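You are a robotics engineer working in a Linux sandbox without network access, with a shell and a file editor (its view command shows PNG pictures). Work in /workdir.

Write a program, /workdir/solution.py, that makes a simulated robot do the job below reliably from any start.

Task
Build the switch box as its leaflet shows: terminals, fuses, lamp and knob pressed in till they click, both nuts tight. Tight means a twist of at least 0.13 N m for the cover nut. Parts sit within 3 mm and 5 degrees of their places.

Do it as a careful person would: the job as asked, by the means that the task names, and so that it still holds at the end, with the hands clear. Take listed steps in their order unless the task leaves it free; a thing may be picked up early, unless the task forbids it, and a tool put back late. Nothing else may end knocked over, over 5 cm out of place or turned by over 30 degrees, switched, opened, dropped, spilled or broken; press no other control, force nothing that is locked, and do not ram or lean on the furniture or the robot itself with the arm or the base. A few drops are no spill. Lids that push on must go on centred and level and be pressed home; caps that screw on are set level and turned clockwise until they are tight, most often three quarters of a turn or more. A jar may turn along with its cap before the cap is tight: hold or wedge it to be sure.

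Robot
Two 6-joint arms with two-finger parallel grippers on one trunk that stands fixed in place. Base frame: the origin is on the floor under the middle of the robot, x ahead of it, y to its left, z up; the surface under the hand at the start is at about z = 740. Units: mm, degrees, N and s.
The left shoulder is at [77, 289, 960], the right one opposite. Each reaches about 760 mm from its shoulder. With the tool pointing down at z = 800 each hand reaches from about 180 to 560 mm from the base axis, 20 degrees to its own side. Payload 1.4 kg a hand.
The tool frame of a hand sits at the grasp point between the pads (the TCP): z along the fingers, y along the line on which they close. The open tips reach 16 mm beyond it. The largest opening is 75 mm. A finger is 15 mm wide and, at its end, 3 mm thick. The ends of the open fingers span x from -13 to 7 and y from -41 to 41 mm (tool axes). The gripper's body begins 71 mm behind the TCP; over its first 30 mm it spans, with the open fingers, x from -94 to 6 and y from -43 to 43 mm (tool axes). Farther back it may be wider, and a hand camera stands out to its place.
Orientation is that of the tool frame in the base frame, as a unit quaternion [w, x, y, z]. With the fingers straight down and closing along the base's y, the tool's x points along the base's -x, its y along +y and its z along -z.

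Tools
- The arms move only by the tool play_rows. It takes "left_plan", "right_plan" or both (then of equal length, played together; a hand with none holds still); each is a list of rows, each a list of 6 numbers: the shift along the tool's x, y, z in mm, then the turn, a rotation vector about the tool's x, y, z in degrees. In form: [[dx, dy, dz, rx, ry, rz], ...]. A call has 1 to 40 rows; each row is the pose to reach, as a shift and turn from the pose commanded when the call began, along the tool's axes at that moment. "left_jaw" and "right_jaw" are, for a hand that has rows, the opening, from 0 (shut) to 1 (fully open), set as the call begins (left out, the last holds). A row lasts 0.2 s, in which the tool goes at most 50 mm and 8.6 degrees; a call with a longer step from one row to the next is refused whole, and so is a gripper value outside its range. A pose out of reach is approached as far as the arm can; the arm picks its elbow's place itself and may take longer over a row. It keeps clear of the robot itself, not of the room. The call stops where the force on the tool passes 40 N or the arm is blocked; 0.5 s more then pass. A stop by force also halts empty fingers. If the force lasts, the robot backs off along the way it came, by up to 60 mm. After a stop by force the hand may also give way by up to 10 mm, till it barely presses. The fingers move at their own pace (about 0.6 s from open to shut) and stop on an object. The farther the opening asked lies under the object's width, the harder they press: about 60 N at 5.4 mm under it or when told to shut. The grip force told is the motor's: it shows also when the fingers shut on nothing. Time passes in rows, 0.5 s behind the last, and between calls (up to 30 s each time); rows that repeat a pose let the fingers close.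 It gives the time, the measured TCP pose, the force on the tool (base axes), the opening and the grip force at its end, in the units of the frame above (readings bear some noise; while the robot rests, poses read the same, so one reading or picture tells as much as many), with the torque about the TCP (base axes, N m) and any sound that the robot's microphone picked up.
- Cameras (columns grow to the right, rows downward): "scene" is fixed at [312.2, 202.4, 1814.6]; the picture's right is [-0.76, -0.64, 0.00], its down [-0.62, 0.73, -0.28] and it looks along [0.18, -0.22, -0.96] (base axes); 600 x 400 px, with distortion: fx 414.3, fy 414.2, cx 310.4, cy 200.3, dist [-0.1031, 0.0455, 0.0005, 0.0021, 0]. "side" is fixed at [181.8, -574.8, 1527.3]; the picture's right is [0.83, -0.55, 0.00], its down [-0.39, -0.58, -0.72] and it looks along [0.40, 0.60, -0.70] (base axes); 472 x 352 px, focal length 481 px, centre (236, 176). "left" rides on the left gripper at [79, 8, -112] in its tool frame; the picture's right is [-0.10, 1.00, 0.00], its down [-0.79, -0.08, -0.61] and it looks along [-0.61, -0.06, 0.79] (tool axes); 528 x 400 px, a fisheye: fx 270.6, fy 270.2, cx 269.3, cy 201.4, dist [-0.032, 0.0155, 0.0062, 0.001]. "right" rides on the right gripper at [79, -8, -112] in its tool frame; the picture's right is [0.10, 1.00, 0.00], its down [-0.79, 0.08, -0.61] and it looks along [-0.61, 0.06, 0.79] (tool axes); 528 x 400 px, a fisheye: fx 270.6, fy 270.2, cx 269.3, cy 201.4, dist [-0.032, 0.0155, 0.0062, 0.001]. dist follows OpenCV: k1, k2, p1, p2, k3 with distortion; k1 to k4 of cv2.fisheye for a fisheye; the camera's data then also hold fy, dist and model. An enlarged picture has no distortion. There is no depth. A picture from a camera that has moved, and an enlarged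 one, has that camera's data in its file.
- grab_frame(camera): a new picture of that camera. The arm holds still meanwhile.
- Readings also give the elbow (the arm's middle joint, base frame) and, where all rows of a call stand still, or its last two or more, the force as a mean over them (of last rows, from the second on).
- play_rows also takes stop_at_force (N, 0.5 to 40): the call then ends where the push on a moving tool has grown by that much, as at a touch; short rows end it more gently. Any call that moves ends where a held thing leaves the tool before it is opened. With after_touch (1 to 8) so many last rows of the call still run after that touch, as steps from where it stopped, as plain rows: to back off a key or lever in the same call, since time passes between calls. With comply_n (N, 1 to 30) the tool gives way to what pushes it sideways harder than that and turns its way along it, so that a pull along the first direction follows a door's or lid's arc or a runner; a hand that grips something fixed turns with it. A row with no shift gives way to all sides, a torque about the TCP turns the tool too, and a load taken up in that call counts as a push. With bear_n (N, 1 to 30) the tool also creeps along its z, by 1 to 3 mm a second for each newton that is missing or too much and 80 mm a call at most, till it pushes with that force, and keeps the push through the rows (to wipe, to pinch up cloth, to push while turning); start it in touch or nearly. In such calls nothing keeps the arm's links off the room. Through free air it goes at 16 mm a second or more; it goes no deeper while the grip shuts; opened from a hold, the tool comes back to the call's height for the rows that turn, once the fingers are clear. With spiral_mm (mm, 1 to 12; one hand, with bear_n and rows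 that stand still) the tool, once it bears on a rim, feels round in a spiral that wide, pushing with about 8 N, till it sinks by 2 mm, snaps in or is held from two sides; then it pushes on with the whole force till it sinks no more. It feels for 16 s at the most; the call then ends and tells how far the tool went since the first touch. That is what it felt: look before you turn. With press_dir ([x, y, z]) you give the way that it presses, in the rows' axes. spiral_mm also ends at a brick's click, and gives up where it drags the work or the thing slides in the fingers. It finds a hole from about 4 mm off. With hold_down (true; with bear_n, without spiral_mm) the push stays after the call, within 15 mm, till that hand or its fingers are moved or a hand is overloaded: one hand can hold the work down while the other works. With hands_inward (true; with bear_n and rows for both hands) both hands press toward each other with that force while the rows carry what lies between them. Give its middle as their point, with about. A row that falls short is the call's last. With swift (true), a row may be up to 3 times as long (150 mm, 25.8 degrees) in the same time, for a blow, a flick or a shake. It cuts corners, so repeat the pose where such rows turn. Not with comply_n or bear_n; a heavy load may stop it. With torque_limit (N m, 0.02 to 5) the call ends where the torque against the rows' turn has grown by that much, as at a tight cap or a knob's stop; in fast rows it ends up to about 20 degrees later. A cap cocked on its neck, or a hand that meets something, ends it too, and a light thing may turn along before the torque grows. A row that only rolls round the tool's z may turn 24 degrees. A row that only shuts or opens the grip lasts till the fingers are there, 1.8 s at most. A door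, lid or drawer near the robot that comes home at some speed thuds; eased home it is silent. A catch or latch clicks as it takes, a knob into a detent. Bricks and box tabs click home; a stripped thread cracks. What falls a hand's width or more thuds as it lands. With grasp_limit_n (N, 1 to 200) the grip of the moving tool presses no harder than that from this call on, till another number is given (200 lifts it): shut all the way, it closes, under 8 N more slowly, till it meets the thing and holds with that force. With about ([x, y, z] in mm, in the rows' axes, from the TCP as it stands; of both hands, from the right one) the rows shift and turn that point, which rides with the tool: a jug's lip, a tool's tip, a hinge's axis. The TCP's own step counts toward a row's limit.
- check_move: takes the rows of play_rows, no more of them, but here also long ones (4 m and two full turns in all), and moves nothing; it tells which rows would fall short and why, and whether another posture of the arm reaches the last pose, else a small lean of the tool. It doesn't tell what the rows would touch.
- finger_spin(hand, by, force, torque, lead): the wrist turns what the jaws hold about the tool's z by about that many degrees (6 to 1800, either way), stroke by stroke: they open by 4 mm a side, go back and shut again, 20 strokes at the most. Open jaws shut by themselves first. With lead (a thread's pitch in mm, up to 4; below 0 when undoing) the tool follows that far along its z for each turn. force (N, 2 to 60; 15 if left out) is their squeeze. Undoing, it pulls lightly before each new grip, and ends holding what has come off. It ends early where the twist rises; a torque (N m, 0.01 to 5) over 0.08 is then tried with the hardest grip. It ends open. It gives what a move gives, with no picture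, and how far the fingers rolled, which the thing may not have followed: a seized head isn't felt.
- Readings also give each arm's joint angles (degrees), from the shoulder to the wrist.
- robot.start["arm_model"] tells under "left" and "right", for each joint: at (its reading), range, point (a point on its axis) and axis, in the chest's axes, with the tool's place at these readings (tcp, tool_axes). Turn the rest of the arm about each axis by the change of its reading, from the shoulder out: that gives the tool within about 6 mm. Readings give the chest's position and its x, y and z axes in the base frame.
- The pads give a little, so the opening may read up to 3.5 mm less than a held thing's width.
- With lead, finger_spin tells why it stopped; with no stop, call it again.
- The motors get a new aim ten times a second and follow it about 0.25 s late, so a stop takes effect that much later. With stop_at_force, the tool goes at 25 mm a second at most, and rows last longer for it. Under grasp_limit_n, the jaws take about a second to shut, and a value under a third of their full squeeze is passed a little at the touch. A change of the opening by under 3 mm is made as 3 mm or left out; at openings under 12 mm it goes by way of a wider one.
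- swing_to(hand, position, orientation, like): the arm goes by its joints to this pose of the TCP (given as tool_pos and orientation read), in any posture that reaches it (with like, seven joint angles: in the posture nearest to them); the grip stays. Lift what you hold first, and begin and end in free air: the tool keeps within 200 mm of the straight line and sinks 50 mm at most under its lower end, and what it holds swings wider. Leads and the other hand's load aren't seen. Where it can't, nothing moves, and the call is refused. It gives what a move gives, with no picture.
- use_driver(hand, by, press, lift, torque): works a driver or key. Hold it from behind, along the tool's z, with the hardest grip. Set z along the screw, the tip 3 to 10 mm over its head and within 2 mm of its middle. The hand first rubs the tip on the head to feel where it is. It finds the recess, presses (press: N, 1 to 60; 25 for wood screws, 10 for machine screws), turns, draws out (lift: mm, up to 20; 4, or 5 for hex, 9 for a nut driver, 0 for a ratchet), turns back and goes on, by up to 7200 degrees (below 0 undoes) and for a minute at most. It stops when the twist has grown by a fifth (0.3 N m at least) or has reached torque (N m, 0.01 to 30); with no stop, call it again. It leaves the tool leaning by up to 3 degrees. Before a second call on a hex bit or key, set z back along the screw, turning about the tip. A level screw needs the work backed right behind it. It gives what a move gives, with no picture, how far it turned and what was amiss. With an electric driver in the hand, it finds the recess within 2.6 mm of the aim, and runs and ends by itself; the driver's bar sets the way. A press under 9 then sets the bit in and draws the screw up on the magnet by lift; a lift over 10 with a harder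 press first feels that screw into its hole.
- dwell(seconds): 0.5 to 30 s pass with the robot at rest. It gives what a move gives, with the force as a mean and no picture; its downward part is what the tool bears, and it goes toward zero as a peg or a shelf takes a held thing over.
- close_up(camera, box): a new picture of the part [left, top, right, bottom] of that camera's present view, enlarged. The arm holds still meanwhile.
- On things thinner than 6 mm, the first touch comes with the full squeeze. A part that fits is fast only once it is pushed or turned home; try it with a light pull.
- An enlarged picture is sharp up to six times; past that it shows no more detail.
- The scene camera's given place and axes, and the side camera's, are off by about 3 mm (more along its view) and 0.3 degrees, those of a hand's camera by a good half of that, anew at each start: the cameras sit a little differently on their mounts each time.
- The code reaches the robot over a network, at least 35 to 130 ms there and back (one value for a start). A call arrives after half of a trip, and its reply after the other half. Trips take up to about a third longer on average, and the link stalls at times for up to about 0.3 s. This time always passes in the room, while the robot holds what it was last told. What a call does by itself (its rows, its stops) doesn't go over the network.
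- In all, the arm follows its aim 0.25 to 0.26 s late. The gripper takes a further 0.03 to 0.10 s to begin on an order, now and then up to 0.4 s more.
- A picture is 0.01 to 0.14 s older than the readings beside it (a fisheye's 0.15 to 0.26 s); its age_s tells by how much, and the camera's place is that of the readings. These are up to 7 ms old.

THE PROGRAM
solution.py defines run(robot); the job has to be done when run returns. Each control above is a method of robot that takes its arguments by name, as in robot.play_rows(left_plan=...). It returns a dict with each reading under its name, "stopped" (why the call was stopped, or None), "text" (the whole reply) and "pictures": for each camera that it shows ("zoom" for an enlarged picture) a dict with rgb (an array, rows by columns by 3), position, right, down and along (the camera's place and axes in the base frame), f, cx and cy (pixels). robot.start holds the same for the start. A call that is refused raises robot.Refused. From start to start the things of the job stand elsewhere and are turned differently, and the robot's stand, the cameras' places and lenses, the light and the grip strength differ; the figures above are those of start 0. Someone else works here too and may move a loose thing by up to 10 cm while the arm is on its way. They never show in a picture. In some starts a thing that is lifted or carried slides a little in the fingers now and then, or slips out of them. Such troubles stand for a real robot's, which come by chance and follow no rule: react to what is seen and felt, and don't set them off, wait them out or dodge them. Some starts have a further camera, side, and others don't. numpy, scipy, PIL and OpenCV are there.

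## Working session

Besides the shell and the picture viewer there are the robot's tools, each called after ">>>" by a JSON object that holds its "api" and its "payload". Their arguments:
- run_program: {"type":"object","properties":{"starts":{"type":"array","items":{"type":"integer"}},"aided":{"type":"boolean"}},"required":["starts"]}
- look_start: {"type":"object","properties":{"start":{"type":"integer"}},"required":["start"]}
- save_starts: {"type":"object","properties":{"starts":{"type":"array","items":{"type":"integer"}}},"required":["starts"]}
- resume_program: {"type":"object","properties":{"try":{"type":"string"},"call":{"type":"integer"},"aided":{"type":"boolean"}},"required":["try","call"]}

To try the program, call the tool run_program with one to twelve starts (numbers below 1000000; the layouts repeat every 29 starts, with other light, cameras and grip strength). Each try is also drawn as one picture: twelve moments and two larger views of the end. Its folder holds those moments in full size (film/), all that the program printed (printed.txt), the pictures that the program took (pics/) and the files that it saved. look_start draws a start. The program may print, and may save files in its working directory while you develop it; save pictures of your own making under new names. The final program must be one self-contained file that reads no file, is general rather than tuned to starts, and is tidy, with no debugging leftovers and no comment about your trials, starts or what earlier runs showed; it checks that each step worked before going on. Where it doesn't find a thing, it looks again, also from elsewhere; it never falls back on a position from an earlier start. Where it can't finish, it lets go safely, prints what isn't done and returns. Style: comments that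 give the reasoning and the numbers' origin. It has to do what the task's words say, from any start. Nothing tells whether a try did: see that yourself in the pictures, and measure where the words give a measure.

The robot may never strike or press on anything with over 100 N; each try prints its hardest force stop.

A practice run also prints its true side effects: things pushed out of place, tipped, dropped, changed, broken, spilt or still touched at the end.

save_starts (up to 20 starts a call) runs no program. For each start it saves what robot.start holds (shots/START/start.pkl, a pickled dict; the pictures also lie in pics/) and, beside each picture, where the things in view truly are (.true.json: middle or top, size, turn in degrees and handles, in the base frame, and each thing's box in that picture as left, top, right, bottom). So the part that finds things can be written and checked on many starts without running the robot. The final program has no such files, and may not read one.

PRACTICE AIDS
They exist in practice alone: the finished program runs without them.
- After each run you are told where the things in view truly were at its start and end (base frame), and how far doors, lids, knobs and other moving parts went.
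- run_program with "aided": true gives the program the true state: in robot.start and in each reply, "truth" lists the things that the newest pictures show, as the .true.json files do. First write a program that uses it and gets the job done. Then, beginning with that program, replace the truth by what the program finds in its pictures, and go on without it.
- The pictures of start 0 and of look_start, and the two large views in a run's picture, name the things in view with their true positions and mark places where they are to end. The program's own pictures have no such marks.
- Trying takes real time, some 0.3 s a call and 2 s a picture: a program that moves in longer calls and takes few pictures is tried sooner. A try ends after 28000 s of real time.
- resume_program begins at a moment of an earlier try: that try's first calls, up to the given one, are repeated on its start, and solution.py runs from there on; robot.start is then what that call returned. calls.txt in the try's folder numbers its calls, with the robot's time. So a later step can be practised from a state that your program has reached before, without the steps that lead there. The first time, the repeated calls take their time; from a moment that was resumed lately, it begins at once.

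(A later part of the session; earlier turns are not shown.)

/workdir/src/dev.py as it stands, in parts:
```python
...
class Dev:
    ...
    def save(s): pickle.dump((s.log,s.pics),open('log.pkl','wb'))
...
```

```bash
cd /workdir && cat lib/vision.py lib/tracing.py lib/devtools.py exp/dev.py; cat tmp/tr.sh tmp/sm.sh tmp/raw2.py
```

```text
from models import *

# ----------------------------------------------------------------------------------------------------
# Fitting shapes to pictures
# ----------------------------------------------------------------------------------------------------


def camera_frame(picture):
    axes = np.array([picture['right'], picture['down'], picture['along']], float).T
    return frame(Rotation.from_matrix(axes).as_matrix(), picture['position'])


def lens_pixels(picture, points):
    """Where points (camera's frame) show in a camera's whole picture, with its lens's distortion."""
    ray = points[:, :2] / np.maximum(points[:, 2:], 1)
    r = norm(ray)[:, None] + 1e-9
    d = picture.get('dist', np.zeros(4))
    if picture.get('model') == 'fisheye':
        t = np.arctan(r)
        ray = ray * t / r * (1 + d[0] * t ** 2 + d[1] * t ** 4 + d[2] * t ** 6 + d[3] * t ** 8)
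    else:
        ray = ray * (1 + d[0] * np.minimum(r, 1) ** 2 + d[1] * np.minimum(r, 1) ** 4)
    return ray * [picture['f'], picture.get('fy', picture['f'])] + [picture['cx'], picture['cy']]


def zoom_box(picture, points, least=0):
    """The part of a camera's picture to enlarge so that it shows the points, if any of them are in view."""
    size = np.array(picture['rgb'].shape[1::-1])
    uv = np.clip(lens_pixels(picture, points), 0, size)
    # An enlarged picture gains detail up to six times.
    form = np.ones(2) if picture.get('model') == 'fisheye' else size / size[0]
    half = np.minimum(form * max((np.ptp(uv, axis=0) / form).max() / 2 + 3, size[0] / 12, least), size / 2)
    middle = np.clip((uv.min(axis=0) + uv.max(axis=0)) / 2, half, size - half)
    return [int(v) for v in np.r_[middle - half, middle + half]]


def sample(image, uv):
    return cv2.remap(image, np.float32(uv[None]), None, cv2.INTER_LINEAR, borderMode=cv2.BORDER_REPLICATE)[0].astype(float)


class View:
    """An enlarged (so undistorted) picture, its camera's pose, and the things that may hide others in it."""

    def __init__(self, picture, T, screens=()):
        self.rgb, self.T, self.screens = picture['rgb'], T, list(screens)
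        self.f, self.centre = picture['f'], np.array([picture['cx'], picture['cy']]) - 0.5
        self.size, self.shading = np.array(self.rgb.shape[1::-1]), False
        self.tone = cv2.GaussianBlur(self.rgb.astype(np.float32), (0, 0), 0.8) + 25

    def pixels(self, points):
        """Pixels of points that are given in the camera's frame."""
        return points[..., :2] / np.maximum(points[..., 2:], 1) * self.f + self.centre

    def project(self, points):
        return self.pixels(apply(inv(self.T), points))

    def rays(self, uv):
        return np.c_[(np.atleast_2d(uv) - self.centre) / self.f, np.ones(len(np.atleast_2d(uv)))] @ self.T[:3, :3].T

    def grid(self, n):
        """Pixels that are spread evenly over the picture, n by n."""
        return (np.array(list(np.ndindex(n, n))) + 0.5) / n * self.size

    def inside(self, uv, rim=3):
        return ((uv >= rim) & (uv <= self.size - 1 - rim)).all(axis=-1)

    def unscreened(self, points):
        """Which points no screen hides."""
        free = np.ones(len(points), bool)
        for shape, place, grow in self.screens:
            back = inv(place)
            free[free] = ~shape.hides(apply(back, points[free]), apply(back, self.T[:3, 3]), grow)
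        return free

    def visible(self, shape, T):
        """Points and tangents (shape's frame) of the edges that can be seen with the shape at T."""
        eye = apply(inv(T), self.T[:3, 3])
        points, tangents = shape.edges(eye, self.shading)
        end_on = np.abs((unit(points - eye) * tangents).sum(axis=1)) > 0.97
        keep = np.flatnonzero(self.inside(self.project(apply(T, points))) & ~end_on)
        keep = keep[~shape.hides(points[keep], eye)]
        keep = keep[self.unscreened(apply(T, points[keep]))]
        return points[keep], tangents[keep]

    def normals(self, points, tangents):
        """Pixels of edge points (camera's frame) and the edges' normals in the picture."""
        uv = self.pixels(points)
        along = unit(self.pixels(points + 0.2 * tangents) - uv)
        return uv, np.c_[-along[:, 1], along[:, 0]]

    def crossings(self, uv, normal, reach):
        """Edges met within `reach` pixels along each normal: their offsets and their weights (0 to 1)."""
        steps = np.arange(-reach - 2, reach + 3)
        along = np.c_[normal[:, 1], -normal[:, 0]]
        profile = 0
        for side in (-2, 0, 2):
            at = (uv[:, None] + side * along[:, None] + steps[:, None] * normal[:, None]).astype(np.float32)
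            profile = profile + cv2.remap(self.tone, at, None, cv2.INTER_LINEAR, borderMode=cv2.BORDER_REPLICATE) / 3
        slope = norm(profile[:, 2:] - profile[:, :-2])
        before, here, after = slope[:, :-2], slope[:, 1:-1], slope[:, 2:]
        peak = (here > before) & (here >= after)
        offset = steps[2:-2] + peak * 0.5 * (before - after) / np.minimum(before - 2 * here + after, -1e-6)
        # An edge is to count alike in light and shade. A step of 8 % is about three times the pictures' grain.
        step = norm((profile[:, 3:-1] - profile[:, 1:-3]) / profile[:, 2:-2])
        return offset, peak * step ** 3 / (step ** 3 + 0.08 ** 3)

    def misses(self, points, tangents, T, blur):
        """Each edge point's miss in pixels, its weight, and its derivative by a twist in the shape's frame.

        Edges that are found farther off than about `blur` pixels count little."""
        C = inv(self.T) @ T
        seen = apply(C, points)
        uv, normal = self.normals(seen, tangents @ C[:3, :3].T)
        offset, weight = self.crossings(uv, normal, int(2.5 * blur) + 1)
        weight = weight * np.exp(-0.5 * (offset / blur) ** 2)
        miss = (weight * offset).sum(axis=1) / (weight.sum(axis=1) + 1e-6)
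        slope = np.c_[normal, -(normal * seen[:, :2]).sum(axis=1) / seen[:, 2]] * self.f / seen[:, 2:] @ C[:3, :3]
        return miss, weight.max(axis=1), np.c_[slope, np.radians(np.cross(points, slope))]


class Fit:
    """A shape moved from T till its edges lie on those of the pictures.

    `spread` is the covariance (or six deviations) of the twist, in the shape's frame, by which the shape may
    differ from `prior`. `found` is the share of its `count` visible edge points that the pictures show."""

    def __init__(self, views, shape, T, spread, blurs=(6, 4, 2.5, 1.5, 1.2), prior=None):
        prior = T if prior is None else prior
        spread = np.asarray(spread, float)
        stiff = np.linalg.inv(spread) if spread.ndim == 2 else np.diag(spread ** -2.0)
        found, self.information = np.zeros(0), np.zeros((6, 6))
        for blur in blurs:
            seen = [(view, *view.visible(shape, T)) for view in views]
            seen = [s for s in seen if len(s[1]) > 3]
            for _ in range(3 if seen else 0):
                terms = [view.misses(points, tangents, T, blur) for view, points, tangents in seen]
                miss, found, slope = (np.concatenate(x) for x in zip(*terms))
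                # Neighbouring points err alike, so each counts as a measure to two blurs only.
                weighted = slope * found[:, None] / (2 * blur) ** 2
                self.information = weighted.T @ slope
                pull = weighted.T @ miss - stiff @ untwist(inv(prior) @ T)
                T = T @ twist(np.linalg.solve(self.information + stiff, pull))
        self.T, self.count, self.found = T, len(found), found.sum() / max(len(found), 1)
        self.shown = found, [apply(T, points) for _, points, _ in seen]
        self.change = untwist(inv(prior) @ T)
        self.strain = float(self.change @ stiff @ self.change)
        self.spread = np.linalg.inv(self.information + stiff)

    def evidence(self, view, cell):
        """The length of edges, in cells of so many pixels, that speak for the fit, less those that speak against it.

        Edges that fall together in the picture count once."""
        found, points = self.shown
        if not len(points):
            return 0.0
        cells = np.unique(view.project(points[0]) // cell, axis=0, return_inverse=True)[1].ravel()
        return (np.bincount(cells, found) / np.bincount(cells) - 0.35).sum()


def search(view, shape, T, reach, turns=(0,), count=3):
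    """Poses of the shape whose edges suit the picture best, up to `reach` pixels aside and turned by `turns`."""
    small = cv2.resize(np.log(view.tone), None, fx=0.5, fy=0.5, interpolation=cv2.INTER_AREA)
    gx, gy = (cv2.Sobel(small, cv2.CV_32F, *d, scale=0.25) for d in ((1, 0), (0, 1)))
    whole = np.sqrt((gx ** 2 + gy ** 2).sum(axis=2))
    n = int(reach / 2)
    maps = []
    for a in np.arange(12) * np.pi / 12:
        across = norm(gx * np.cos(a) + gy * np.sin(a))
        suits = (across / (whole + 1e-6)) ** 8 * whole ** 2 / (whole ** 2 + 0.15 ** 2)
        maps.append(np.pad(cv2.GaussianBlur(suits.astype(np.float32), (0, 0), 1.2), n))
    points, tangents = view.visible(shape, T)
    if len(points) < 4:
        return [T]
    some = slice(None, None, 1 + len(points) // 300)
    middle = apply(inv(view.T) @ T, points.mean(axis=0))
    results = []
    for degrees in turns:
        C = turn(unit(middle) * degrees) @ inv(view.T) @ T
        uv, normal = view.normals(apply(C, points[some]), tangents[some] @ C[:3, :3].T)
        kind = np.round(np.arctan2(normal[:, 1], normal[:, 0]) * 12 / np.pi).astype(int) % 12
        score = np.zeros((2 * n + 1, 2 * n + 1), np.float32)
        for (u, v), k in zip((uv[view.inside(uv)] / 2).astype(int), kind[view.inside(uv)]):
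            score += maps[k][v:v + 2 * n + 1, u:u + 2 * n + 1]
        for v, u in np.argwhere((score == cv2.dilate(score, np.ones((5, 5)))) & (score > 0.7 * score.max())):
            aim = np.r_[(view.pixels(middle) + 2 * np.array([u - n, v - n]) - view.centre) / view.f, 1]
            results.append((score[v, u], view.T @ turn(np.degrees(np.cross(unit(middle), unit(aim)))) @ C))
    results.sort(key=lambda result: -result[0])
    return [pose for _, pose in results[:count]] or [T]


def scene_view(robot, points, zoom, scale):
    """Enlarged scene pictures that cover the points, joined into one view straight down with `scale` pixels a mm."""
    lens = robot.grab_frame(camera='scene')['pictures']['scene']
    size, axes = np.array(lens['rgb'].shape[1::-1]), camera_frame(lens)[:3, :3]
    T = frame(np.c_[-Y, -X, -Z], lens['position'])
    f = scale * (T[2, 3] - points[:, 2].min())
    seen = apply(inv(T), points)
    uv = seen[:, :2] / seen[:, 2:] * f
    lens_matrix = np.c_[np.eye(3, 2) * f, np.r_[-uv.min(axis=0), 1]]
    rgb = np.zeros((*np.ptp(uv, axis=0).astype(int)[::-1], 3), np.uint8)
    # The tiles overlap by an eighth, since an enlarged picture doesn't bend as the whole one does.
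    uv = np.clip(lens_pixels(lens, apply(inv(camera_frame(lens)), points)), 0, size)
    half, pitch = size / zoom / 2, size / zoom * 7 / 8
    for tile in np.unique((uv - uv.min(axis=0)) // pitch, axis=0):
        middle = np.clip(uv.min(axis=0) + (tile + 0.5) * pitch, half, size - half)
        picture = robot.close_up(camera='scene', box=[int(v) for v in np.r_[middle - half, middle + half]])['pictures']['zoom']
        view = View(picture, camera_frame(picture))
        # Each picture has its own exposure; that of the whole one is taken for all.
        some = view.grid(30)
        whole = sample(lens['rgb'], lens_pixels(lens, view.rays(some) @ axes * 1000))
        gain = np.median((whole + 1) / (sample(view.rgb, some) + 1))
        warp = lens_matrix @ T[:3, :3].T @ view.T[:3, :3] @ np.linalg.inv(np.c_[np.eye(3, 2) * view.f, np.r_[view.centre, 1]])
        cv2.warpPerspective(cv2.convertScaleAbs(view.rgb, alpha=gain), warp, rgb.shape[1::-1], rgb,
                            cv2.INTER_LINEAR, cv2.BORDER_TRANSPARENT)
    return View({'rgb': rgb, 'f': f, 'cx': lens_matrix[0, 2] + 0.5, 'cy': lens_matrix[1, 2] + 0.5}, T)
"""Development only: lines with trace(...) are stripped from the final program."""
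import numpy as np,os,time,pickle
np.set_printoptions(precision=2,suppress=True,linewidth=250)
S=dict(n=0,on=False,robot=None,t0=time.time(),pics=True)
def fmt(a):
    if isinstance(a,(float,np.floating)): return f'{a:.2f}'
    return str(a)
def trace(*a,view=None,items=()):
    if not S['on']: return
    tag=''
    if view is not None and S['pics']:
        from devtools import draw,Image
        S['n']+=1;tag=f" #{S['n']}";os.makedirs('dbg',exist_ok=True)
        Image.fromarray(draw(view,items,1.5,1.4)).save(f"dbg/{S['n']:03d}.jpg",quality=88)
        import things
        names={id(getattr(things,k)):k for k in('BOX','FIXTURES')};names.update({id(k.shape):k.name for k in vars(things).values() if type(k).__name__=='Kind'})
        def nm(sh): return names.get(id(sh),'gripper')
        with open(f"dbg/{S['n']:03d}.pkl",'wb') as f: pickle.dump(dict(what=a[0],call=S['robot'].calls if S['robot'] else 0,rgb=view.rgb,f=view.f,centre=view.centre,T=view.T,items=[(nm(i[0]),i[1]) for i in items],screens=[(nm(sh),T,g,sh.high[1] if nm(sh)!='gripper' else 2*(abs(sh.hulls[0][0,1])-.4)) for sh,T,g in view.screens]),f)
    r=S['robot']
    with open('trace.txt','a') as f: print(f"[{r.calls if r else ''} {time.time()-S['t0']:.0f}s]",*map(fmt,a),tag,file=f)
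class Counting:
    def __init__(s,robot): s.r=robot;s.start=robot.start;s.Refused=robot.Refused;s.calls=0;s.time=0;s.truth=robot.start.get('truth');S['robot']=s;S['on']=True
    def __getattr__(s,n):
        f=getattr(s.r,n)
        def g(**k):
            r=f(**k);s.calls+=1;s.last=r
            if r.get('truth'): s.truth=r['truth']
            s.time=r.get('time_s',getattr(s,'time',0))
            return r
        return g

def checkpoint(obj,tag=''):
    """Saves the program's state, so that resume_program can go on from this call."""
    r=S['robot']
    if not S['on'] or r is None: return
    os.makedirs('ckpt',exist_ok=True)
    class P(pickle.Pickler):
        def persistent_id(s,o):
            if o is r: return 'robot'
            if o is r.Refused: return 'refused'
            if type(o).__name__=='Kind': return 'kind:'+o.name
            if isinstance(o,dict) and 'pictures' in o and 'text' in o: return 'reply'
    with open(f'ckpt/{r.calls:04d}.pkl','wb') as f: P(f).dump((obj,S['n']))
    trace('CKPT',r.calls,tag,'t=',getattr(r,'time',0))
def restore(robot,name,call):
    import things
    r=Counting(robot);r.calls=call
    class U(pickle.Unpickler):
        def persistent_load(s,i):
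            if i=='robot': return r
            if i=='refused': return robot.Refused
            if i=='reply': return robot.start
            return getattr(things,i[5:].upper())
    obj,S['n']=U(open(f'/workdir/runs/{name}/ckpt/{call:04d}.pkl','rb')).load()
    return obj
import sys,json,glob,pickle,time
from things import *
from PIL import Image
np.set_printoptions(precision=2,suppress=True,linewidth=200)
KINDS={'cover panel':COVER,'cable grommet':GROMMET,'cover nut':NUT,'fuse carrier':FUSE,'pilot lamp':LAMP,'fluted knob':KNOB,'grey terminal':TERMINAL,'blue terminal':TERMINAL,'green terminal':TERMINAL}
TONES={'cover panel':'pale','cable grommet':'dark','cover nut':'brass','fuse carrier':'pale','pilot lamp':'red','fluted knob':'dark','grey terminal':'pale','blue terminal':'blue','green terminal':'green'}
def truth_of(i):
    th={}
    for f in glob.glob(f'/workdir/shots/{i%29}/pics/*.true.json'):
        for t in json.load(open(f))['things']: th[(t['name'],tuple(t['centre']))]=t
    return list(th.values())
def truth_bench(th):
    c=[t for t in th if t['name']=='switch box'][0]['centre'];B=shift([c[0],c[1],752]);parts=[]
    for t in th:
        if t['name'] in KINDS:
            k=KINDS[t['name']];T=shift(t['centre'])@turn(Z*(t['yaw']+90))@turn(X*t['tilt'])
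            if k is COVER: T=shift([t['centre'][0],t['centre'][1],767])
            parts.append(Part(t['name'],k,TONES[t['name']],T))
    return Bench(parts,B,B)
class FakeRobot:
    def __init__(s,i): s.start=pickle.load(open(f'/workdir/shots/{i}/start.pkl','rb'))
def draw(view,items,scale=1,gain=1.0):
    im=np.clip(cv2.resize(view.rgb,None,fx=scale,fy=scale,interpolation=cv2.INTER_CUBIC)*gain,0,255).astype(np.uint8)
    for it in items:
        sh,T=it[:2];col=it[2] if len(it)>2 else (255,0,255)
        p,t=view.visible(sh,T)
        for u,v in (view.project(apply(T,p))+.5)*scale-.5:
            cv2.circle(im,(int(u*16),int(v*16)),10,col,-1,cv2.LINE_AA,4)
    return im
def sheet(ims,cols,name='/workdir/tmp/m.png'):
    h=max(i.shape[0] for i in ims);w=max(i.shape[1] for i in ims)
    W=np.zeros((h*((len(ims)+cols-1)//cols),w*cols,3),np.uint8)
    for i,m in enumerate(ims): W[(i//cols)*h:(i//cols)*h+m.shape[0],(i%cols)*w:(i%cols)*w+m.shape[1]]=m
    Image.fromarray(W).save(name)
def describe(m,B):
    def tl(T):
        T=T@m.grasp;return f"{'CD' if T[2,0]<0 else 'BD'}{angle(T[:3,2],-Z):.0f}"
    e=inv(B)@m.end
    return f"{m.arm.hand[0]} w{m.width:.0f} d{m.part.kind.depths[m.index]} {tl(m.start)}>{tl(m.end)} ({m.costs[0]:.1f},{m.costs[1]:.1f})"+('' if m.last else f"@{e[0,3]:.0f},{e[1,3]:.0f},{e[2,3]:.0f}")

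def load_dbg(f):
    import things
    d=pickle.load(open(f,'rb'))
    def sh(n,w=0): return gripper_shape(round(w)) if n=='gripper' else getattr(things,n) if n.isupper() else getattr(things,n.upper()).shape
    v=View(dict(rgb=d['rgb'],f=d['f'],cx=d['centre'][0]+.5,cy=d['centre'][1]+.5),d['T'],[(sh(n,w),T,g) for n,T,g,w in d['screens']])
    return d['what'],v,d['items']
import sys;sys.path.insert(0,'/workdir/lib')
import job,hands,tracing,numpy as np
from tracing import *
RESUME=None      # (run folder, call)
NUTS=True
HIDE=False
NOCLICK=False
def truth(name):
    t=S['robot'].truth
    if not t: return ''
    t=t if isinstance(t,list) else t['things']
    return [(x['centre'],x['foot_top_z'],x['yaw'],x['tilt']) for x in t if x['name'] in (name,'switch box') and x['centre'][2]>768 and abs(x['centre'][0]-520)<70]
insp=hands.Hand.inspect
def inspect(self,part,seat,move,r=0):
    h=insp(self,part,seat,move,r);trace('   truth',truth(part.name));return h
hands.Hand.inspect=inspect
if not NUTS:
    fin=job.Job.finish
    def finish(self,seat,move):
        if seat.fastening!='thread': return fin(self,seat,move)
        self.use(move.arm).inspect(move.part,seat,move);move.part.done=True;return True
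    job.Job.finish=finish
if NOCLICK:
    ph=hands.Hand.press_home
    def press_home(self,seat,home,point):
        if self.part and seat.fastening=='click': self.press(home,point,3)
        else: ph(self,seat,home,point)
    hands.Hand.press_home=press_home
if HIDE:
    seek=job.Job.seek
    def hidden(self):
        job.Job.seek=seek;old=[p.T for p in self.bench.parts]
        for p in self.bench.parts:
            if p is not self.bench.cover: p.T=None
        seek(self)
        for p,T in zip(self.bench.parts,old): trace('HAND-FOUND',p.name,None if p.T is None else p.T[:3,3],T[:3,3]);p.T=T
    job.Job.seek=hidden
def run(robot):
    if not RESUME: return job.run(Counting(robot))
    j=restore(robot,*RESUME);j.troubles=job.Mishap,job.Blocked,robot.Refused
    n=sum(p.done for p in j.bench.parts);j.steps=j.steps[len(j.steps)-12+n:];j.prepare=lambda:None
    job.Job,J=(lambda robot:j),job.Job
    tracing.checkpoint0=tracing.checkpoint
    def ck(o,tag):
        job.Job=J;p=o.__dict__.pop('prepare',None);tracing.checkpoint(o,tag)
    job.checkpoint=ck
    job.run(S['robot'])
awk -F'[][ ]' -v a=$2 -v b=$3 '$2>=a && $2<=b' $(ls -d /workdir/runs/$1* | head -1)/trace.txt | grep -v -e ' cand ' -e '] found ' -e '  lead' | sed 's/; the commanded pose.*//; s/  */ /g; s/\[ /[/g' | cut -c1-${4:-210}
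for r in /workdir/runs/$1*; do echo "== $r"; grep -e PLAN -e TROUBLE -e INSPECT -e tighten -e landed -e "SURVEY missing \['" $r/trace.txt | sed 's/stopped in row \([0-9]*\).*measured one/row \1/; s/  */ /g; s/\[ /[/g; s/\(landed [^]]*\] [^]]*\]\).*/\1/; s/^\[\([0-9]*\) [0-9]*s\]/\1/' | cut -c1-${2:-170}; done
import sys;sys.path.insert(0,'/workdir/lib')
from devtools import *
import things
# raw2.py size overlay RUN:id ...: crops round the fitted item
S=int(sys.argv[1]);ov=int(sys.argv[2]);ims=[]
for a in sys.argv[3:]:
    r,n=a.split(':');run=glob.glob(f'/workdir/runs/{r}*')[0]
    w,v,items=load_dbg(f'{run}/dbg/{int(n):03d}.pkl');nm,T=items[0];sh=getattr(things,nm) if nm.isupper() else getattr(things,nm.upper()).shape
    uv=v.project(apply(T,sh.corners));c=(uv.min(0)+uv.max(0))/2;h=np.ptp(uv,axis=0).max()/2*1.25;k=S/2/h
    v2=View(dict(rgb=cv2.warpAffine(v.rgb,np.array([[k,0,S/2-k*c[0]],[0,k,S/2-k*c[1]]]),(S,S),flags=cv2.INTER_CUBIC),f=v.f*k,cx=(v.centre[0]-c[0])*k+S/2+.5,cy=(v.centre[1]-c[1])*k+S/2+.5),v.T,v.screens)
    v2.rgb=(255*(v2.rgb/255.)**.6).astype(np.uint8)
    ims.append(draw(v2,[(sh,T)] if ov else []))
sheet(ims,min(len(ims),1400//S))
```

```bash
cd /workdir && cat lib/models.py; ls runs/044_start118; cat runs/044_start118/printed.txt | tail -30
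```

```text
from shapes import *

# ----------------------------------------------------------------------------------------------------
# The things. All sizes were measured in enlarged pictures. The box's frame has its origin on the board
# under the box's middle; the switch is at its -x side and the rail at its +y end.
# ----------------------------------------------------------------------------------------------------

RIM, COVER_TOP, STUD_TOP, SHAFT_TOP = 42.0, 44.5, 58.0, 55.0
RAIL_X, RAIL_TOP, HOLDER_TOP = 15.95, 11.0, 18.0
SLOTS, HOLDERS, STUDS = (16.0, 33.0, 50.0), (-15.9, -45.9), (76.0, -76.0)     # their y
NOTCH_X, NOTCH_Y, NOTCH_FLOOR = -30.0, 90.0, 20.0
SHAFT, LAMP_HOLE = (-36.0, 40.0), (-36.0, -40.0)
BOARD, BOARD_HALF = 12.0, np.array([160.0, 330.0])      # its thickness, and half its size round the box
NESTS, NEST_TOP = [(35.0, -175.0), (35.0, -235.0)], 12.0      # pairs of bars on which a fuse can stand
LAMP_RING, COVER_REST = (35.0, -295.0), (85.0, 225.0)


def box_shape():
    s = Shape(2.0)
    for m in (1, -1):
        s.block(m * 58.9, m * 56, -91.5, 91.5, 0, RIM, '')
        s.line((m * 58.9, -91.5, RIM), (m * 58.9, 91.5, RIM))
        for z in (4.3, RIM):
            s.line((m * 56, -88.5, z), (m * 56, 88.5, z))
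        s.line((-56, m * 88.5, 4.3), (56, m * 88.5, 4.3))
        for z in (1.1, 3.6):        # the base plate
            s.line((-59, m * 91.6, z), (59, m * 91.6, z))
            s.line((m * 59, -91.6, z), (m * 59, 91.6, z))
        for corner, notch in ((-58.9, NOTCH_X - 11), (58.9, NOTCH_X + 11)):
            s.block(corner, notch, m * 91.5, m * 88.5, 0, RIM, '')
            for y, x in ((m * 91.5, corner), (m * 88.5, corner * 56 / 59)):
                s.line((x, y, RIM), (notch, y, RIM), (notch, y, NOTCH_FLOOR), (NOTCH_X, y, NOTCH_FLOOR))
            s.line((corner, m * 91.5, 4), (corner, m * 91.5, RIM))
        s.block(NOTCH_X - 11, NOTCH_X + 11, m * 91.5, m * 88.5, 0, NOTCH_FLOOR, '')
    s.block(-58.9, 58.9, -91.5, 91.5, 0, 4.3, '')
    for y in STUDS:
        s.rod(0, y, 4.85, 4, RIM)
        s.paint('brass')
        s.rod(0, y, 2.85, RIM, STUD_TOP - 1, 's')
        s.circle(0, y, STUD_TOP, 1.9)
    s.rod(*SHAFT, 12.8, 4, 35.85)
    s.paint('dark')
    s.rod(*SHAFT, 3.0, 36, SHAFT_TOP - 1, 's')
    s.circle(*SHAFT, SHAFT_TOP + 0.2, 1.8)
    for y in HOLDERS:
        s.block(RAIL_X - 22.9, RAIL_X + 22.9, y - 10.85, y + 10.85, 4.6, HOLDER_TOP, 'lh', 2.0)
        for m in (1, -1):
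            s.circle(RAIL_X + m * 12, y, HOLDER_TOP, 3.35)
    s.block(RAIL_X - 11, RAIL_X + 11, 4, 61.9, 4, RAIL_TOP, 'h')
    s.paint('brass')
    for y in 7.5 + 17 * np.arange(4):       # the dividers between the terminals' slots
        s.prism([(y - 0.65, RAIL_TOP), (y + 0.65, RAIL_TOP), (y + 0.65, 17), (y, 19.1), (y - 0.65, 17)],
                0, RAIL_X - 11, RAIL_X + 11, '')
        s.paint('dark')
        s.line((RAIL_X - 11, y, 19.1), (RAIL_X + 11, y, 19.1))
        for m in (1, -1):
            s.line(*[(RAIL_X + x, y + m * 0.65, z) for x, z in ((-11, 17), (-11, RAIL_TOP), (11, RAIL_TOP), (11, 17))])
    return s.done()


def fixtures_shape():
    """What stands fixed on the board beside the box."""
    s = Shape(1.5)
    for (x, y), m in itertools.product(NESTS, (1, -1)):
        s.block(x - 21, x + 21, y + m * 4.5, y + m * 11.5, 0, NEST_TOP)
    for a in range(0, 360, 45):
        s.prism([np.add(LAMP_RING, rot(Z * b)[:2, 0] * r) for b, r in ((a, 9), (a, 12.5), (a + 45, 12.5), (a + 45, 9))],
                2, 0, 11.5, '')
    s.block(*np.add(np.repeat(COVER_REST, 2), (-58, 58, -70, 70)), 0, NEST_TOP, '')
    return s.done()


def ground_shape():
    """The board and the table under it."""
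    s = Shape(8.0)
    s.block(*np.c_[-BOARD_HALF, BOARD_HALF].ravel(), -BOARD, 0, 'h')
    s.block(-600, 600, -900, 900, -BOARD - 50, -BOARD, '')
    return s.done()


def surroundings_shape():
    """Room that is left to other things: all behind the board, and a low layer off its ends."""
    s = Shape(8.0)
    x, y = BOARD_HALF
    s.block(x + 35, 600, -900, 900, -BOARD, 300, '')
    for m in (1, -1):
        s.block(-x - 40, 600, m * (y + 60), m * 900, -BOARD, 30, '')
    return s.done()


# A part's frame has its origin in the part's middle and stands as the part does in the finished box.
def terminal_shape():
    s = Shape(1.3)
    s.soft_block((-20, -7, -8), (20, 7, 14), 0.8)
    for m in (1, -1):
        s.prism([(m * 20, -8), (m * 20, -14), (m * 13.4, -14), (m * 11.3, -10.9), (m * 11.3, -8)], 1, -7, 7)
        s.circle(m * 9, 0, 14.4, 3.2)
        s.line(*[(m * 20.1, y, z) for y, z in rectangle(-4, 4, -3, 5) + [(-4, -3)]])
    return s.done()


def fuse_shape():
    s = Shape(1.3)
    s.soft_block((-21, -9, -4), (21, 9, 14), 1.5)
    for m in (1, -1):
        s.rod(m * 12, 0, 2.95, -11, -4, 'hs')
        s.paint('brass')
        s.rod(m * 12, 0, 1.3, -14, -11, 'l')
    return s.done()


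def grommet_shape():
    s = Shape(1.3)
    s.block(-10.6, 10.6, -2.02, 2.02, -8.7, 12.6, '')
    for m in (1, -1):
        flange = [(m * y, z) for y, z in ((6.55, 12.6), (6.55, -12.6), (3.53, -12.6), (2.02, -9.6), (2.02, 12.6))]
        s.prism(flange, 0, -14.05, 14.05, 'lh')
        for y, z in flange[:3]:
            s.line((-14.05, y, z), (14.05, y, z))
        s.line(*[(m * x, y, 12.6) for x, y in ((14.05, 2.02), (10.6, 2.02), (10.6, -2.02), (14.05, -2.02))])
        s.line((m * 10.6, 2.02, -8.7), (m * 10.6, -2.02, -8.7))
    return s.done()


def nut_shape():
    s = Shape(1.1)
    s.rod(0, 0, 10.58, -2.6, 7.5, ribs=0.32)
    s.rod(0, 0, 7.22, -7.5, -2.6, 'ls')
    s.circle(0, 0, 7.5, 3.25)
    s.circle(0, 0, -7.5, 3.6)
    return s.done()


def knob_shape():
    s = Shape(1.3)
    s.rod(0, 0, 13.72, -8, 3, 'ls', ribs=0.16)
    s.dome(13.1, 3, 7.9, 1.8)
    return s.done()


def lamp_shape():
    s = Shape(1.0)
    s.dome(8.92, 4.1, 16, 4.2)
    s.circle(0, 0, 4.1, 8.92)
    s.rod(0, 0, 10.92, 0, 2.65, 'ls')
    s.paint('pale')
    s.circle(0, 0, 3.15, 10.38)
    s.rod(0, 0, 7.4, -13.7, 0, 's')
    s.rod(0, 0, 5.6, -16, -13.7, 'l')
    return s.done()


def cover_shape():
    """The cover's origin is in the middle of its upper face."""
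    s = Shape(2.0)
    s.block(-59.95, 59.95, -92.4, 92.4, RIM - COVER_TOP, 0, 'h', 3.0)
    holes = [(0, y, 3.7) for y in STUDS] + [(45, y, 1.6) for y in (7.8, 18.8, 29.8)]
    for x, y, r in holes + [(*SHAFT, 4.1), (*LAMP_HOLE, 7.8)]:
        s.circle(x, y, 0, r)
    for x in (35.9, 41.4):          # a slot
        s.line((x, 62, 0), (x, 74, 0))
    s.block(4, 16, -30, 30, 11, 21.5, '')       # the handle
    s.paint('dark')
    for m in (1, -1):
        s.block(4.6, 15.4, m * 29.1, m * 19.2, 0, 11, 'l')
        s.paint('dark')
    return s.done()


BOX, FIXTURES, GROUND, SURROUNDINGS = box_shape(), fixtures_shape(), ground_shape(), surroundings_shape()

# A finger is a wedge with a flat inner face. Rows: the tool's z, the x of its slanted back, its thickness.
TIP, FINGER_FRONT = 16.0, 6.5
FINGER = np.array([(TIP, -5.5, 2.6), (0, -19, 5.0), (-14, -28, 7.8), (-30, -49, 18), (-50, -94, 26), (-66, -94, 26)])
PAD = 0.4                                      # a finger's face lies this much outside the opening read


@functools.lru_cache(None)
def gripper_shape(opening):
    """The gripper as its camera sees it, with the fingers' outlines as edges."""
    s = Shape(1.0)
    for m in (1, -1):
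        def out(thickness):
            return m * (opening / 2 + PAD + thickness)
        for rows in zip(FINGER[:-1], FINGER[1:]):
            s.hulls.append(np.array([(x, out(y), z) for z, back, thick in rows
                                     for x in (FINGER_FRONT, back) for y in (0, thick)]))
        s.line((-26.3, out(0), -12), (-17.5, out(0), 2), (-5.3, out(0), 15.5), (5.5, out(0), TIP))
        s.line(*[(FINGER_FRONT, out(y), z) for y, z in ((0.3, 15), (1.8, 15), (2.6, 14), (5, 0), (7.8, -14))])
    s.block(-94, FINGER_FRONT, -45, 45, -100, -60, '')
    return s.done()


def gripper_skin():
    """Points all over the shut gripper, and for each the way it goes as the fingers open."""
    points, sides = [], []
    for z in np.r_[np.arange(TIP, -30, -3.0), np.arange(-32, -67, -6.0)]:
        back, thick = (np.interp(-z, -FINGER[:, 0], FINGER[:, k]) for k in (1, 2))
        gap = 3 if z > -30 else 8
        xs = np.linspace(back, FINGER_FRONT, int((FINGER_FRONT - back) / gap) + 2)
        ys = np.linspace(0, thick, int(thick / gap) + 2)
        for x, y, m in itertools.product(xs, ys, (1, -1)):
            if x in xs[[0, -1]] or y in ys[[0, -1]]:
                points.append((x, m * (y + PAD), z))
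                sides.append(m)
    # The body, the motor and wrist behind it, the camera's rod, and the camera on either side of it.
    for box in ((-94, 6.5, -45, 45, -101, -66), (-80, -8, -36, 36, -200, -101),
                (0, 75, -14, 14, -127, -115), (74, 98, -20, 20, -133, -108)):
        grid = [np.linspace(a, b, int((b - a) / 12) + 2) for a, b in zip(box[::2], box[1::2])]
        shell = [p for p in itertools.product(*grid) if any(v in g[[0, -1]] for v, g in zip(p, grid))]
        points += shell
        sides += [0] * len(shell)
    return np.array(points), np.outer(sides, Y / 2)


SKIN, SKIN_OPENING = gripper_skin()
SKIN_HULL = SKIN[ConvexHull(SKIN).vertices]
calls.txt
ckpt
dbg
film
film.png
pics
printed.txt
solution.py
trace.txt
grey terminal: the grey terminal is not on its seat
grey terminal: the grey terminal is not where it was
grey terminal: no grey terminal is to be seen
grey terminal: no grey terminal is to be seen
grey terminal: no grey terminal is to be seen
grey terminal: no grey terminal is to be seen
grey terminal: no grey terminal is to be seen
grey terminal: no grey terminal is to be seen
grey terminal: no grey terminal is to be seen
grey terminal: no grey terminal is to be seen
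grey terminal: no grey terminal is to be seen
grey terminal: no grey terminal is to be seen
Not done: grey terminal, fuse carrier, fuse carrier, cable grommet, cable grommet, cover panel, cover nut, cover nut, fluted knob, pilot lamp
```

```bash
cd /workdir && bash tmp/tr.sh 044_start118 171 290 200 | grep -v -e '    play' | head -120
```

```text
[171 457s] refit blue terminal 131 0.94 0.16 [551.55 -53.08 771.11] [0.05 -0.04 0.51] [-0.13 -0.16 0.11] [53.33 53.33 15.07 14.36 -7.38 45.11 13.17 8.46] #35
[171 457s] INSPECT blue terminal [0.05 -0.04 0.51 -0.13 -0.16 0.11] 0.94 
[171 457s] truth 
[171 457s] CKPT 171 grey terminal t= 343.90 
[171 461s] PLAN grey terminal 6.86 ['r w40 d1.5 CD45>BD45 (0.2,0.0)@-113,-69,14', 'r w40 d7.0 CD40>CD40 (0.0,4.3)'] 
[172 469s] play l 37 [49.98 -15.7 97.77 79.88 0.38 0.11] [0.36 -0.73 0.71 0.72 0.34 0.35] [2.6 0.3 2. ] 54.00 
[174 473s] play r 22 [10.92 17.6 129.8 10.1 -42.59 -50.8 ] [0.36 0.89 0.73 -0.63 -0.75 -0.49] [-0.4 -0.9 1.8] 54.00 
[175 474s] refit grey terminal 194 0.73 1.50 [432.05 -338.47 759.04] [-1.24 1.39 0.04] [0.55 0.57 0.04] [50.31 49.92 46.9 51. -12.28 -12.26 0.29 0.28] #36
[176 476s] play r 10 [11.44 24.6 131.92 1.81 -42.19 -51.1 ] [0.2 1.06 0.59 -0.69 0.53 -0.46] [-0.7 -0.9 2.3] 54.00 
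[176 476s] settle 0 [0.18 -0.07 0.2 0.04 -0.12 -0.03] 
[177 479s] play r 7 [11.47 27.8 132.42 -2.09 -42.22 -51.2 ] [0.17 0.88 0.61 -0.32 0.56 -0.48] [-0.1 -0.1 2.4] 54.00 
[177 479s] settle 0 [-0.53 -0.15 0.59 0.01 0.01 -0. ] 
[177 479s] at grasp [-0.34 -0.15 1.18 0.03 0.02 -0.01] 
[178 484s] play r 1 [11.4 27.8 132.41 -2.09 -42.2 -51.2 ] [0.24 0.88 0.62 -0.32 0.55 -0.48] [0. -0.9 4.6] 38.90 
[178 484s] shut 38.90 50.30 
[179 489s] play r 11 [11.14 17.5 129.28 11.38 -41.98 -50.91] [-0.18 -1.36 -0.61 -0.07 0.32 0.31] [0.3 -0.8 -2.7] 38.90 
[180 498s] play r 31 [39.52 25.98 128.99 7.5 -47.3 75. ] [8.91 3.46 -0.83 -1.88 -2.61 35.88] [-1.4 -2.6 1.8] 38.90 
[181 502s] play r 13 [48.15 28.69 128.75 6.12 -49. 110.19] [0.28 0.75 -0.59 -0.5 -0.91 0.69] [-1.4 -2.8 0.4] 38.90 
[182 504s] grip grey terminal 38.90 120 0.81 0.12 [-0.1 -0.06 0.31 -0.05 -0.46 -0.01] #37
[183 508s] play r 11 [48.36 38.45 125.38 4.19 -47.33 110.3 ] [0.17 0.96 -0.65 -0.43 0.51 0.43] [-1.4 -2.4 1.1] 38.90 
[183 508s] settle 0 [-0.09 -0.31 0.13 -0.01 0. -0.04] 
[184 511s] play r 5 [48.3 39.18 125.43 4.11 -47.52 110.19] [0.03 1.57 -0.17 -0. 0.22 0.12] [-0.8 -1. 3.5] 38.90 
[184 511s] laid [-0.77 -1.44 -0.69 -0.11 0.25 -0.12] [-0.8 -1. 3.5] 
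[185 513s] play r 2 [48.29 39.2 125.4 4.1 -47.6 110.2 ] [-0.02 -0.18 -0.09 -0.07 0.12 0.01] [0.1 0. 0.2] 38.90 
[186 514s] play r 1 [48.25 39.18 125.39 4.1 -47.6 110.2 ] [0.02 -0.17 -0.08 -0.06 0.11 0.01] [-0.2 0.9 0.3] 54.00 
[187 517s] play r 11 [48.34 28.61 128.31 7.01 -49.31 110.7 ] [0.38 -1.41 0.59 0.36 -0.87 0.24] [2.5 2.2 -1.7] 54.00 
[188 522s] play r 32 [37.27 21.01 118.5 20.39 -40.61 -27.4 ] [-2.6 2.13 -3.31 3.75 2.32 -28.56] [-0.1 0.2 -2.6] 54.00 
[189 523s] play r 11 [34.99 22.08 116.18 23.59 -38.81 -55.5 ] [-0.32 1.07 -0.99 0.55 0.52 -0.46] [-2.1 -1.9 0. ] 54.00 
[190 525s] refit grey terminal 206 0.63 0.33 [422.26 -154.18 766.17] [-1.38 -0.03 0.17] [-0.13 0.28 0.41] [43.29 43.21 -8.05 -13.08 -2.04 1.3 -2.12 -15.98] #38
[191 526s] play r 9 [34.86 27.47 118.58 16.5 -38.72 -55.3 ] [-0.3 0.74 0.64 -0.78 0.64 0.5 ] [-0.7 -0.1 2.5] 54.00 
[191 526s] settle 0 [-0.25 -0.16 0.34 0.08 -0.13 0.01] 
[192 528s] play r 8 [34.92 30.1 119.99 12.3 -38.79 -55.2 ] [-0.36 0.98 0.31 -0.37 0.71 0.41] [-0.8 -0.6 0.6] 54.00 
[192 528s] settle 0 [0.14 0.49 0.56 0.06 -0.05 -0.01] 
[192 528s] at grasp [0.77 1.32 1.12 0.16 -0.11 -0.02] 
[193 531s] play r 1 [34.92 30.12 120. 12.29 -38.79 -55.2 ] [-0.36 0.95 0.3 -0.37 0.71 0.41] [-1.1 0.6 4. ] 39.10 
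[193 531s] shut 39.10 49.70 
[194 534s] play r 11 [34.62 22.09 116.48 23.99 -38.59 -54.9 ] [-0.23 -1.44 -0.9 0.16 0.45 0.41] [-0.2 0.4 -4. ] 39.10 
[195 543s] play r 32 [22.8 57.88 53.71 49.92 33.3 64.3 ] [-0.25 1.71 -1.83 0.78 0.68 0.19] [-7.9 -2.3 -1.3] 38.90 
[196 545s] grip grey terminal 38.90 169 0.86 1.51 [0.04 -0.07 2.14 0.06 -1.49 0.05] #39
[197 546s] learn right 1 699 0.85 9.54 [-2.09 1.18 -0.15 0.06 0.1 0.09] #40
[197 546s] box [2.67 -0.69 -0. -0. 0. -0.04] 
[198 551s] play r 11 [23.47 64.59 49.37 51.47 31.99 63.91] [0.25 1.48 -1.44 0.16 -0.81 -0.2 ] [-8.1 -2.7 0.5] 38.90 
[199 552s] learn right 1 701 0.77 2.29 [0.19 0.76 0.28 0.02 0.03 0.02] #41
[199 552s] box [2.77 -0.5 -0. -0. 0. -0.04] 
[200 553s] grip grey terminal 38.90 61 0.96 0.15 [-0.05 -0.01 0.07 -0.04 -0.58 0.01] #42
[200 553s] settle 0 [4.11 4.66 -0.51 -0.64 -0.47 0.29] 
[201 557s] play r 3 [23.48 64.58 49.87 50.67 32.19 64.11] [-0.03 1.36 -0.66 -0.54 0.91 0.53] [-1.7 -1.5 1.1] 38.90 
[201 557s] trim [0. 0.27 0. -0.79 0.47 0.23] [0.01 -0.01 0.5 -0.8 0.2 0.2 ] 
[201 557s] settle 1 [1.27 2.55 -0.1 -0.9 -0.1 0.12] 
[202 559s] play r 3 [23.4 64.54 49.91 50.59 32.6 65. ] [0.05 -0.13 -0.21 0.02 0.65 0.82] [3.8 0.8 -0.2] 38.90 
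[202 559s] trim [0. 0. 0. 0. 0.4 1.23] [-0.08 -0.04 0.04 -0.09 0.4 0.9 ] 
[202 559s] settle 2 [0.71 0.76 -0.3 -1.19 0.29 -0.54] 
[203 561s] play r 3 [23.37 64.57 49.88 50.59 32.59 65.1 ] [0.01 -0.19 -0.13 -0.07 0.03 0.59] [1.5 1.3 -0.3] 38.90 
[203 561s] trim [0. 0. 0. 0. 0. 0.19] [-0.03 0.03 -0.03 0. -0. 0.1 ] 
[203 561s] settle 3 [0.43 0.75 -0.29 -1.19 0.35 -0.61] 
[204 562s] play r 3 [23.37 64.65 49.71 50.68 32.58 65.1 ] [-0.02 -0.25 0. -0.16 0.03 0.54] [-1.5 0.1 -0.4] 38.90 
[204 562s] trim [0. 0. 0. 0. 0. 0.05] [0. 0.08 -0.17 0.09 -0.01 0. ] 
[204 562s] settle 4 [0.43 0.8 -0.18 -1.17 0.3 -0.6 ] 
[205 565s] play r 5 [23.37 65.1 49.78 50.67 32.62 65.1 ] [-0.02 1.88 -0.23 -0.06 -0.01 0. ] [-4. -1.1 1.1] 38.90 
[205 565s] landed [0. 0. 0.] [0.36 0.38 -8.42 -1.42 0.31 -0.72] [-4. -1.1 1.1] [23.37 65.1 49.78 50.67 32.62 65.1 ] 
[206 569s] play r 4 [23.62 65.72 49.02 51.01 32.4 64.6 ] [0.21 2.18 -0.79 1.21 -1.93 -0.5 ] [-7.4 -2. 3.1] 38.90 
[206 569s] press 2 [1.25 -0.33 -5.53 -1.16 -0.18 -0.45] [-7.4 -2. 3.1] [] 
[207 573s] play r 4 [23.81 65.67 49.4 50.91 31.81 64.6 ] [0.15 5.01 0.61 1.72 -3.38 -0.55] [-4. -1. 9.7] 38.90 
[207 573s] press 8 [2.02 0.09 -3.82 -0.59 -0.1 -0.47] [-4. -1. 9.7] [] 
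[208 577s] play r 5 [23.82 65.89 48.99 51.19 31.81 64.6 ] [0.13 4.78 1.02 1.44 -3.38 -0.56] [-6.3 -3.5 11.3] 38.90 
[208 577s] press 14 [2.44 0.09 -3.2 -0.52 -0.27 -0.49] [-6.3 -3.5 11.3] [] 
[209 583s] play r 7 [23.89 66.24 48.23 51.81 31.69 64.6 ] [0.07 4.44 1.78 0.82 -3.27 -0.55] [-1.3 -1.8 13.1] 38.90 
[209 583s] press 20 [2.56 -0.11 -3.14 -0.34 -0.44 -0.51] [-1.3 -1.8 13.1] [] 
[210 588s] play r 9 [23.81 66.39 47.8 52. 32. 64.7 ] [0.15 4.29 2.21 0.63 -3.58 -0.65] [4.3 0.2 4.6] 38.90 stopped in row 7 (right hand): the arm was blocked (hand on something outside)
[210 588s] press 25 BLOCKED [] 
[211 592s] play r 4 [23.84 66.04 48.68 51.56 31.7 64.71] [0.04 4.64 1.31 0.99 -3.19 -0.64] [2. -0.3 14.5] 38.90 
[211 592s] press 8 [2.88 0.07 -2.09 -0.34 -0.41 -0.58] [2. -0.3 14.5] [] 
[212 596s] play r 9 [23.81 65.66 49.67 50.59 31.81 65. ] [0.06 5.02 0.32 1.96 -3.3 -0.93] [1.1 -1.2 6. ] 38.90 stopped in row 5 (right hand): the arm was blocked (hand on something outside)
[212 596s] press 30 BLOCKED [] 
[213 600s] play r 4 [23.92 65.64 49.58 50.75 31.7 64.91] [-0.04 4.87 0.55 1.87 -3.18 -0.83] [-3.5 -2.3 11.8] 38.90 
[213 600s] press 8 [2.84 -0.21 -1.68 -0.43 -0.04 -0.77] [-3.5 -2.3 11.8] [] 
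[214 604s] play r 11 [23.85 64.83 51.55 49.04 31.79 65.19] [0.03 5.69 -1.42 3.58 -3.27 -1.12] [-1.9 -2.8 3.8] 38.90 stopped in row 5 (right hand): the arm was blocked (hand on something outside)
[214 604s] press 35 BLOCKED [] 
[215 607s] play r 2 [23.87 64.68 51.28 48.98 31.99 65.2 ] [-0.03 -0.02 0.1 -0.01 -0.18 -0.01] [-2. -1.8 0.7] 38.90 
[216 612s] play r 6 [24.13 66.68 45.89 54.5 31.01 64.3 ] [-0.3 -0.28 0.87 -1.95 -0.49 -0.67] [-8.8 -2.8 -0.5] 38.90 
[216 612s] backed off 8.11 [-8.8 -2.8 -0.5] [] 
[217 615s] play r 2 [24.21 66.61 46. 54.89 31.1 64.3 ] [-0.1 -0.1 -0.27 -0.45 -0.06 -0. ] [-6.2 -1.3 0.4] 38.90 
[218 618s] play r 1 [24.24 66.57 46.09 55.21 31.12 64.4 ] [-0.13 -0.06 -0.36 -0.77 -0.08 -0.1 ] [-2.9 -1.1 0.5] 54.00 
[219 622s] play r 11 [24.02 62.05 46.03 60.91 31.1 64.5 ] [-0.31 -3.78 2.11 -2.74 0.97 -0.2 ] [0.4 -0.8 -2.4] 54.00 
[220 623s] learn right 3 791 0.84 1.61 [-1.31 0.88 -0.38 0.05 0.01 0.55] #43
[220 623s] box [1.54 0.29 -0. 0. -0. 0.5 ] 
[221 624s] refit grey terminal 73 0.16 5.82 [549.53 -34.77 767.67] [0.01 -0.04 -2.93] [-0.04 -0.18 0.74] [-14.42 -11.01 -10.59 -10.52 -14.3 -9.93 -9.75 -9.76] #44
[221 624s] INSPECT grey terminal [-0.01 0.04 -2.93 0.04 0.18 0.74] 0.16 
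[223 628s] play r 20 [31.58 52.19 53.29 57.09 -7.41 -8.4 ] [0.38 -2.12 1.18 -0.7 -0.37 -0.51] [3.5 2.8 0.1] 54.00 
[224 629s] learn right 1 1332 0.83 4.28 [-1.29 -0.51 0.25 -0.01 0.01 -0.18] #45
[224 629s] box [1.35 0.22 -0. 0. -0. 0.42] 
[225 631s] refit grey terminal 166 0.20 0.94 [549.47 -34.92 776.29] [0.08 -0.1 5.69] [0.16 -0.02 0.98] [-25.61 -22.89 -25.16 -21.16 -17.13 -19.26 -21.83 -17.64] #46
[225 631s] INSPECT grey terminal [-0.07 0.1 5.69 -0.16 0.02 0.98] 0.20 
[226 632s] learn right 1 1330 0.83 0.05 [-0.01 -0.03 0.01 0. -0.01 -0.02] #47
[226 632s] box [1.34 0.21 -0. 0. -0. 0.4 ] 
[227 633s] refit grey terminal 166 0.19 1.50 [549.49 -34.96 776.31] [0.09 -0.11 5.71] [0.22 -0. 1.4 ] [-25.78 -24.64 -31.26 -19.73 -17.64 -25.72 -23.74 -20.24] #48
[227 633s] INSPECT grey terminal [-0.09 0.12 5.71 -0.22 0.01 1.4 ] 0.19 
[227 633s] TROUBLE grey terminal the grey terminal is not on its seat 
[228 638s] play r 28 [-49.92 -15.8 98.09 79.79 -0.12 -0.2 ] [-0.41 -0.61 0.58 0.63 0.73 0.65] [3.2 -1.4 1.8] 54.00 
[250 651s] survey box 0.77 [-1.99 0.06 0.02 -0.01 -0.01 0.02] 
[250 669s] SURVEY missing ['grey terminal'] #49
[252 683s] play r 28 [32.27 38.81 65.74 58.04 -7.41 -8.8 ] [0.25 1.12 -0.95 -0.75 -0.5 -0.65] [-6. -3.7 -1.3] 74.90 
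[253 684s] SURVEY missing ['grey terminal'] #50
[254 688s] play r 23 [-16.51 37.19 71.19 82. 1.7 -39.8 ] [-0.16 -1.23 0.54 0.26 0.44 -0.67] [4.6 -1.5 0.3] 74.90 
[255 690s] SURVEY missing ['grey terminal'] #51
[256 694s] play r 18 [-7.18 36.3 75.49 51.09 -1.99 9.7 ] [0.32 -1.58 0.54 -0.37 -0.49 0.4 ] [6.2 -0.9 0.1] 74.90 
[257 695s] SURVEY missing ['grey terminal'] #52
[258 700s] play r 14 [11.63 38.21 69.2 81.89 3.57 -47.8 ] [0.44 0.93 -0.6 0.04 0.52 -0.62] [-2.3 -0.7 -0.4] 74.90 
[259 700s] SURVEY missing ['grey terminal'] #53
[260 703s] play r 18 [12.78 38.39 71.2 52.7 -1.21 9.8 ] [0.34 1.19 0.7 -0.42 -0.5 0.4 ] [0.3 0. 2. ] 74.90 
[261 704s] SURVEY missing [] #54
[261 705s] PLAN grey terminal inf [] 
[261 706s] PLAN shove grey terminal left [707.2 114.8 768.35] [707.2 212.8 768.35] [0.6 -0.13 -0.79] [-0.77 0.16 -0.62] 
[262 710s] play r 22 [-50.3 -15.82 97.89 80.01 0.3 0.1 ] [-0.02 -0.6 0.75 0.37 0.29 -0.58] [1.1 -1.7 1.8] 74.90 
[264 716s] play l 31 [-11.46 72.49 37.48 34.48 -1.79 89. ] [-0.28 1.71 -1.63 -0.63 0.19 0.23] [-9.2 2.4 0.9] 11.80 
[265 717s] refit grey terminal 163 0.30 10.01 [727.2 163.66 755.37] [10.36 2.91 1.17] [-30.78 171.27 38.38] [-35.42 -17.81 -14.87 -13.95 -21.95 -4.81 -6.91 -0.1 ] #55
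[265 717s] TROUBLE grey terminal the grey terminal is not where it was 
[266 718s] play l 2 [-11.39 72.35 37.68 34.4 -1.8 88.9 ] [-0.08 0.04 -0.42 0.16 0. 0.06] [-6.4 2.4 -0.2] 11.80 
[267 719s] play l 11 [-11.45 65.78 40.71 35.21 -1.92 89.1 ] [-0.02 -1.53 -0.08 0.94 -0.76 0.31] [9.5 -2.4 -1.2] 11.80 
[268 724s] play l 31 [49.91 -15.77 97.64 80.01 0.71 -0. ] [0.43 -0.67 0.8 0.6 -0.07 -0.5 ] [1.8 1.3 1.7] 11.80 
```

```bash
cd /workdir && python3 - <<'E'
from PIL import Image
ims=[Image.open(f'runs/044_start118/dbg/{n:03d}.jpg') for n in (39,40,41,42,43,44,45,46)]
w=max(i.width for i in ims);h=max(i.height for i in ims);print(w,h)
W=Image.new('RGB',(w*3,h*3))
for k,i in enumerate(ims): W.paste(i,((k%3)*w,(k//3)*h))
W.resize((1800,1800*W.height//W.width)).save('tmp/m.png')
E
```

```text
792 792
```

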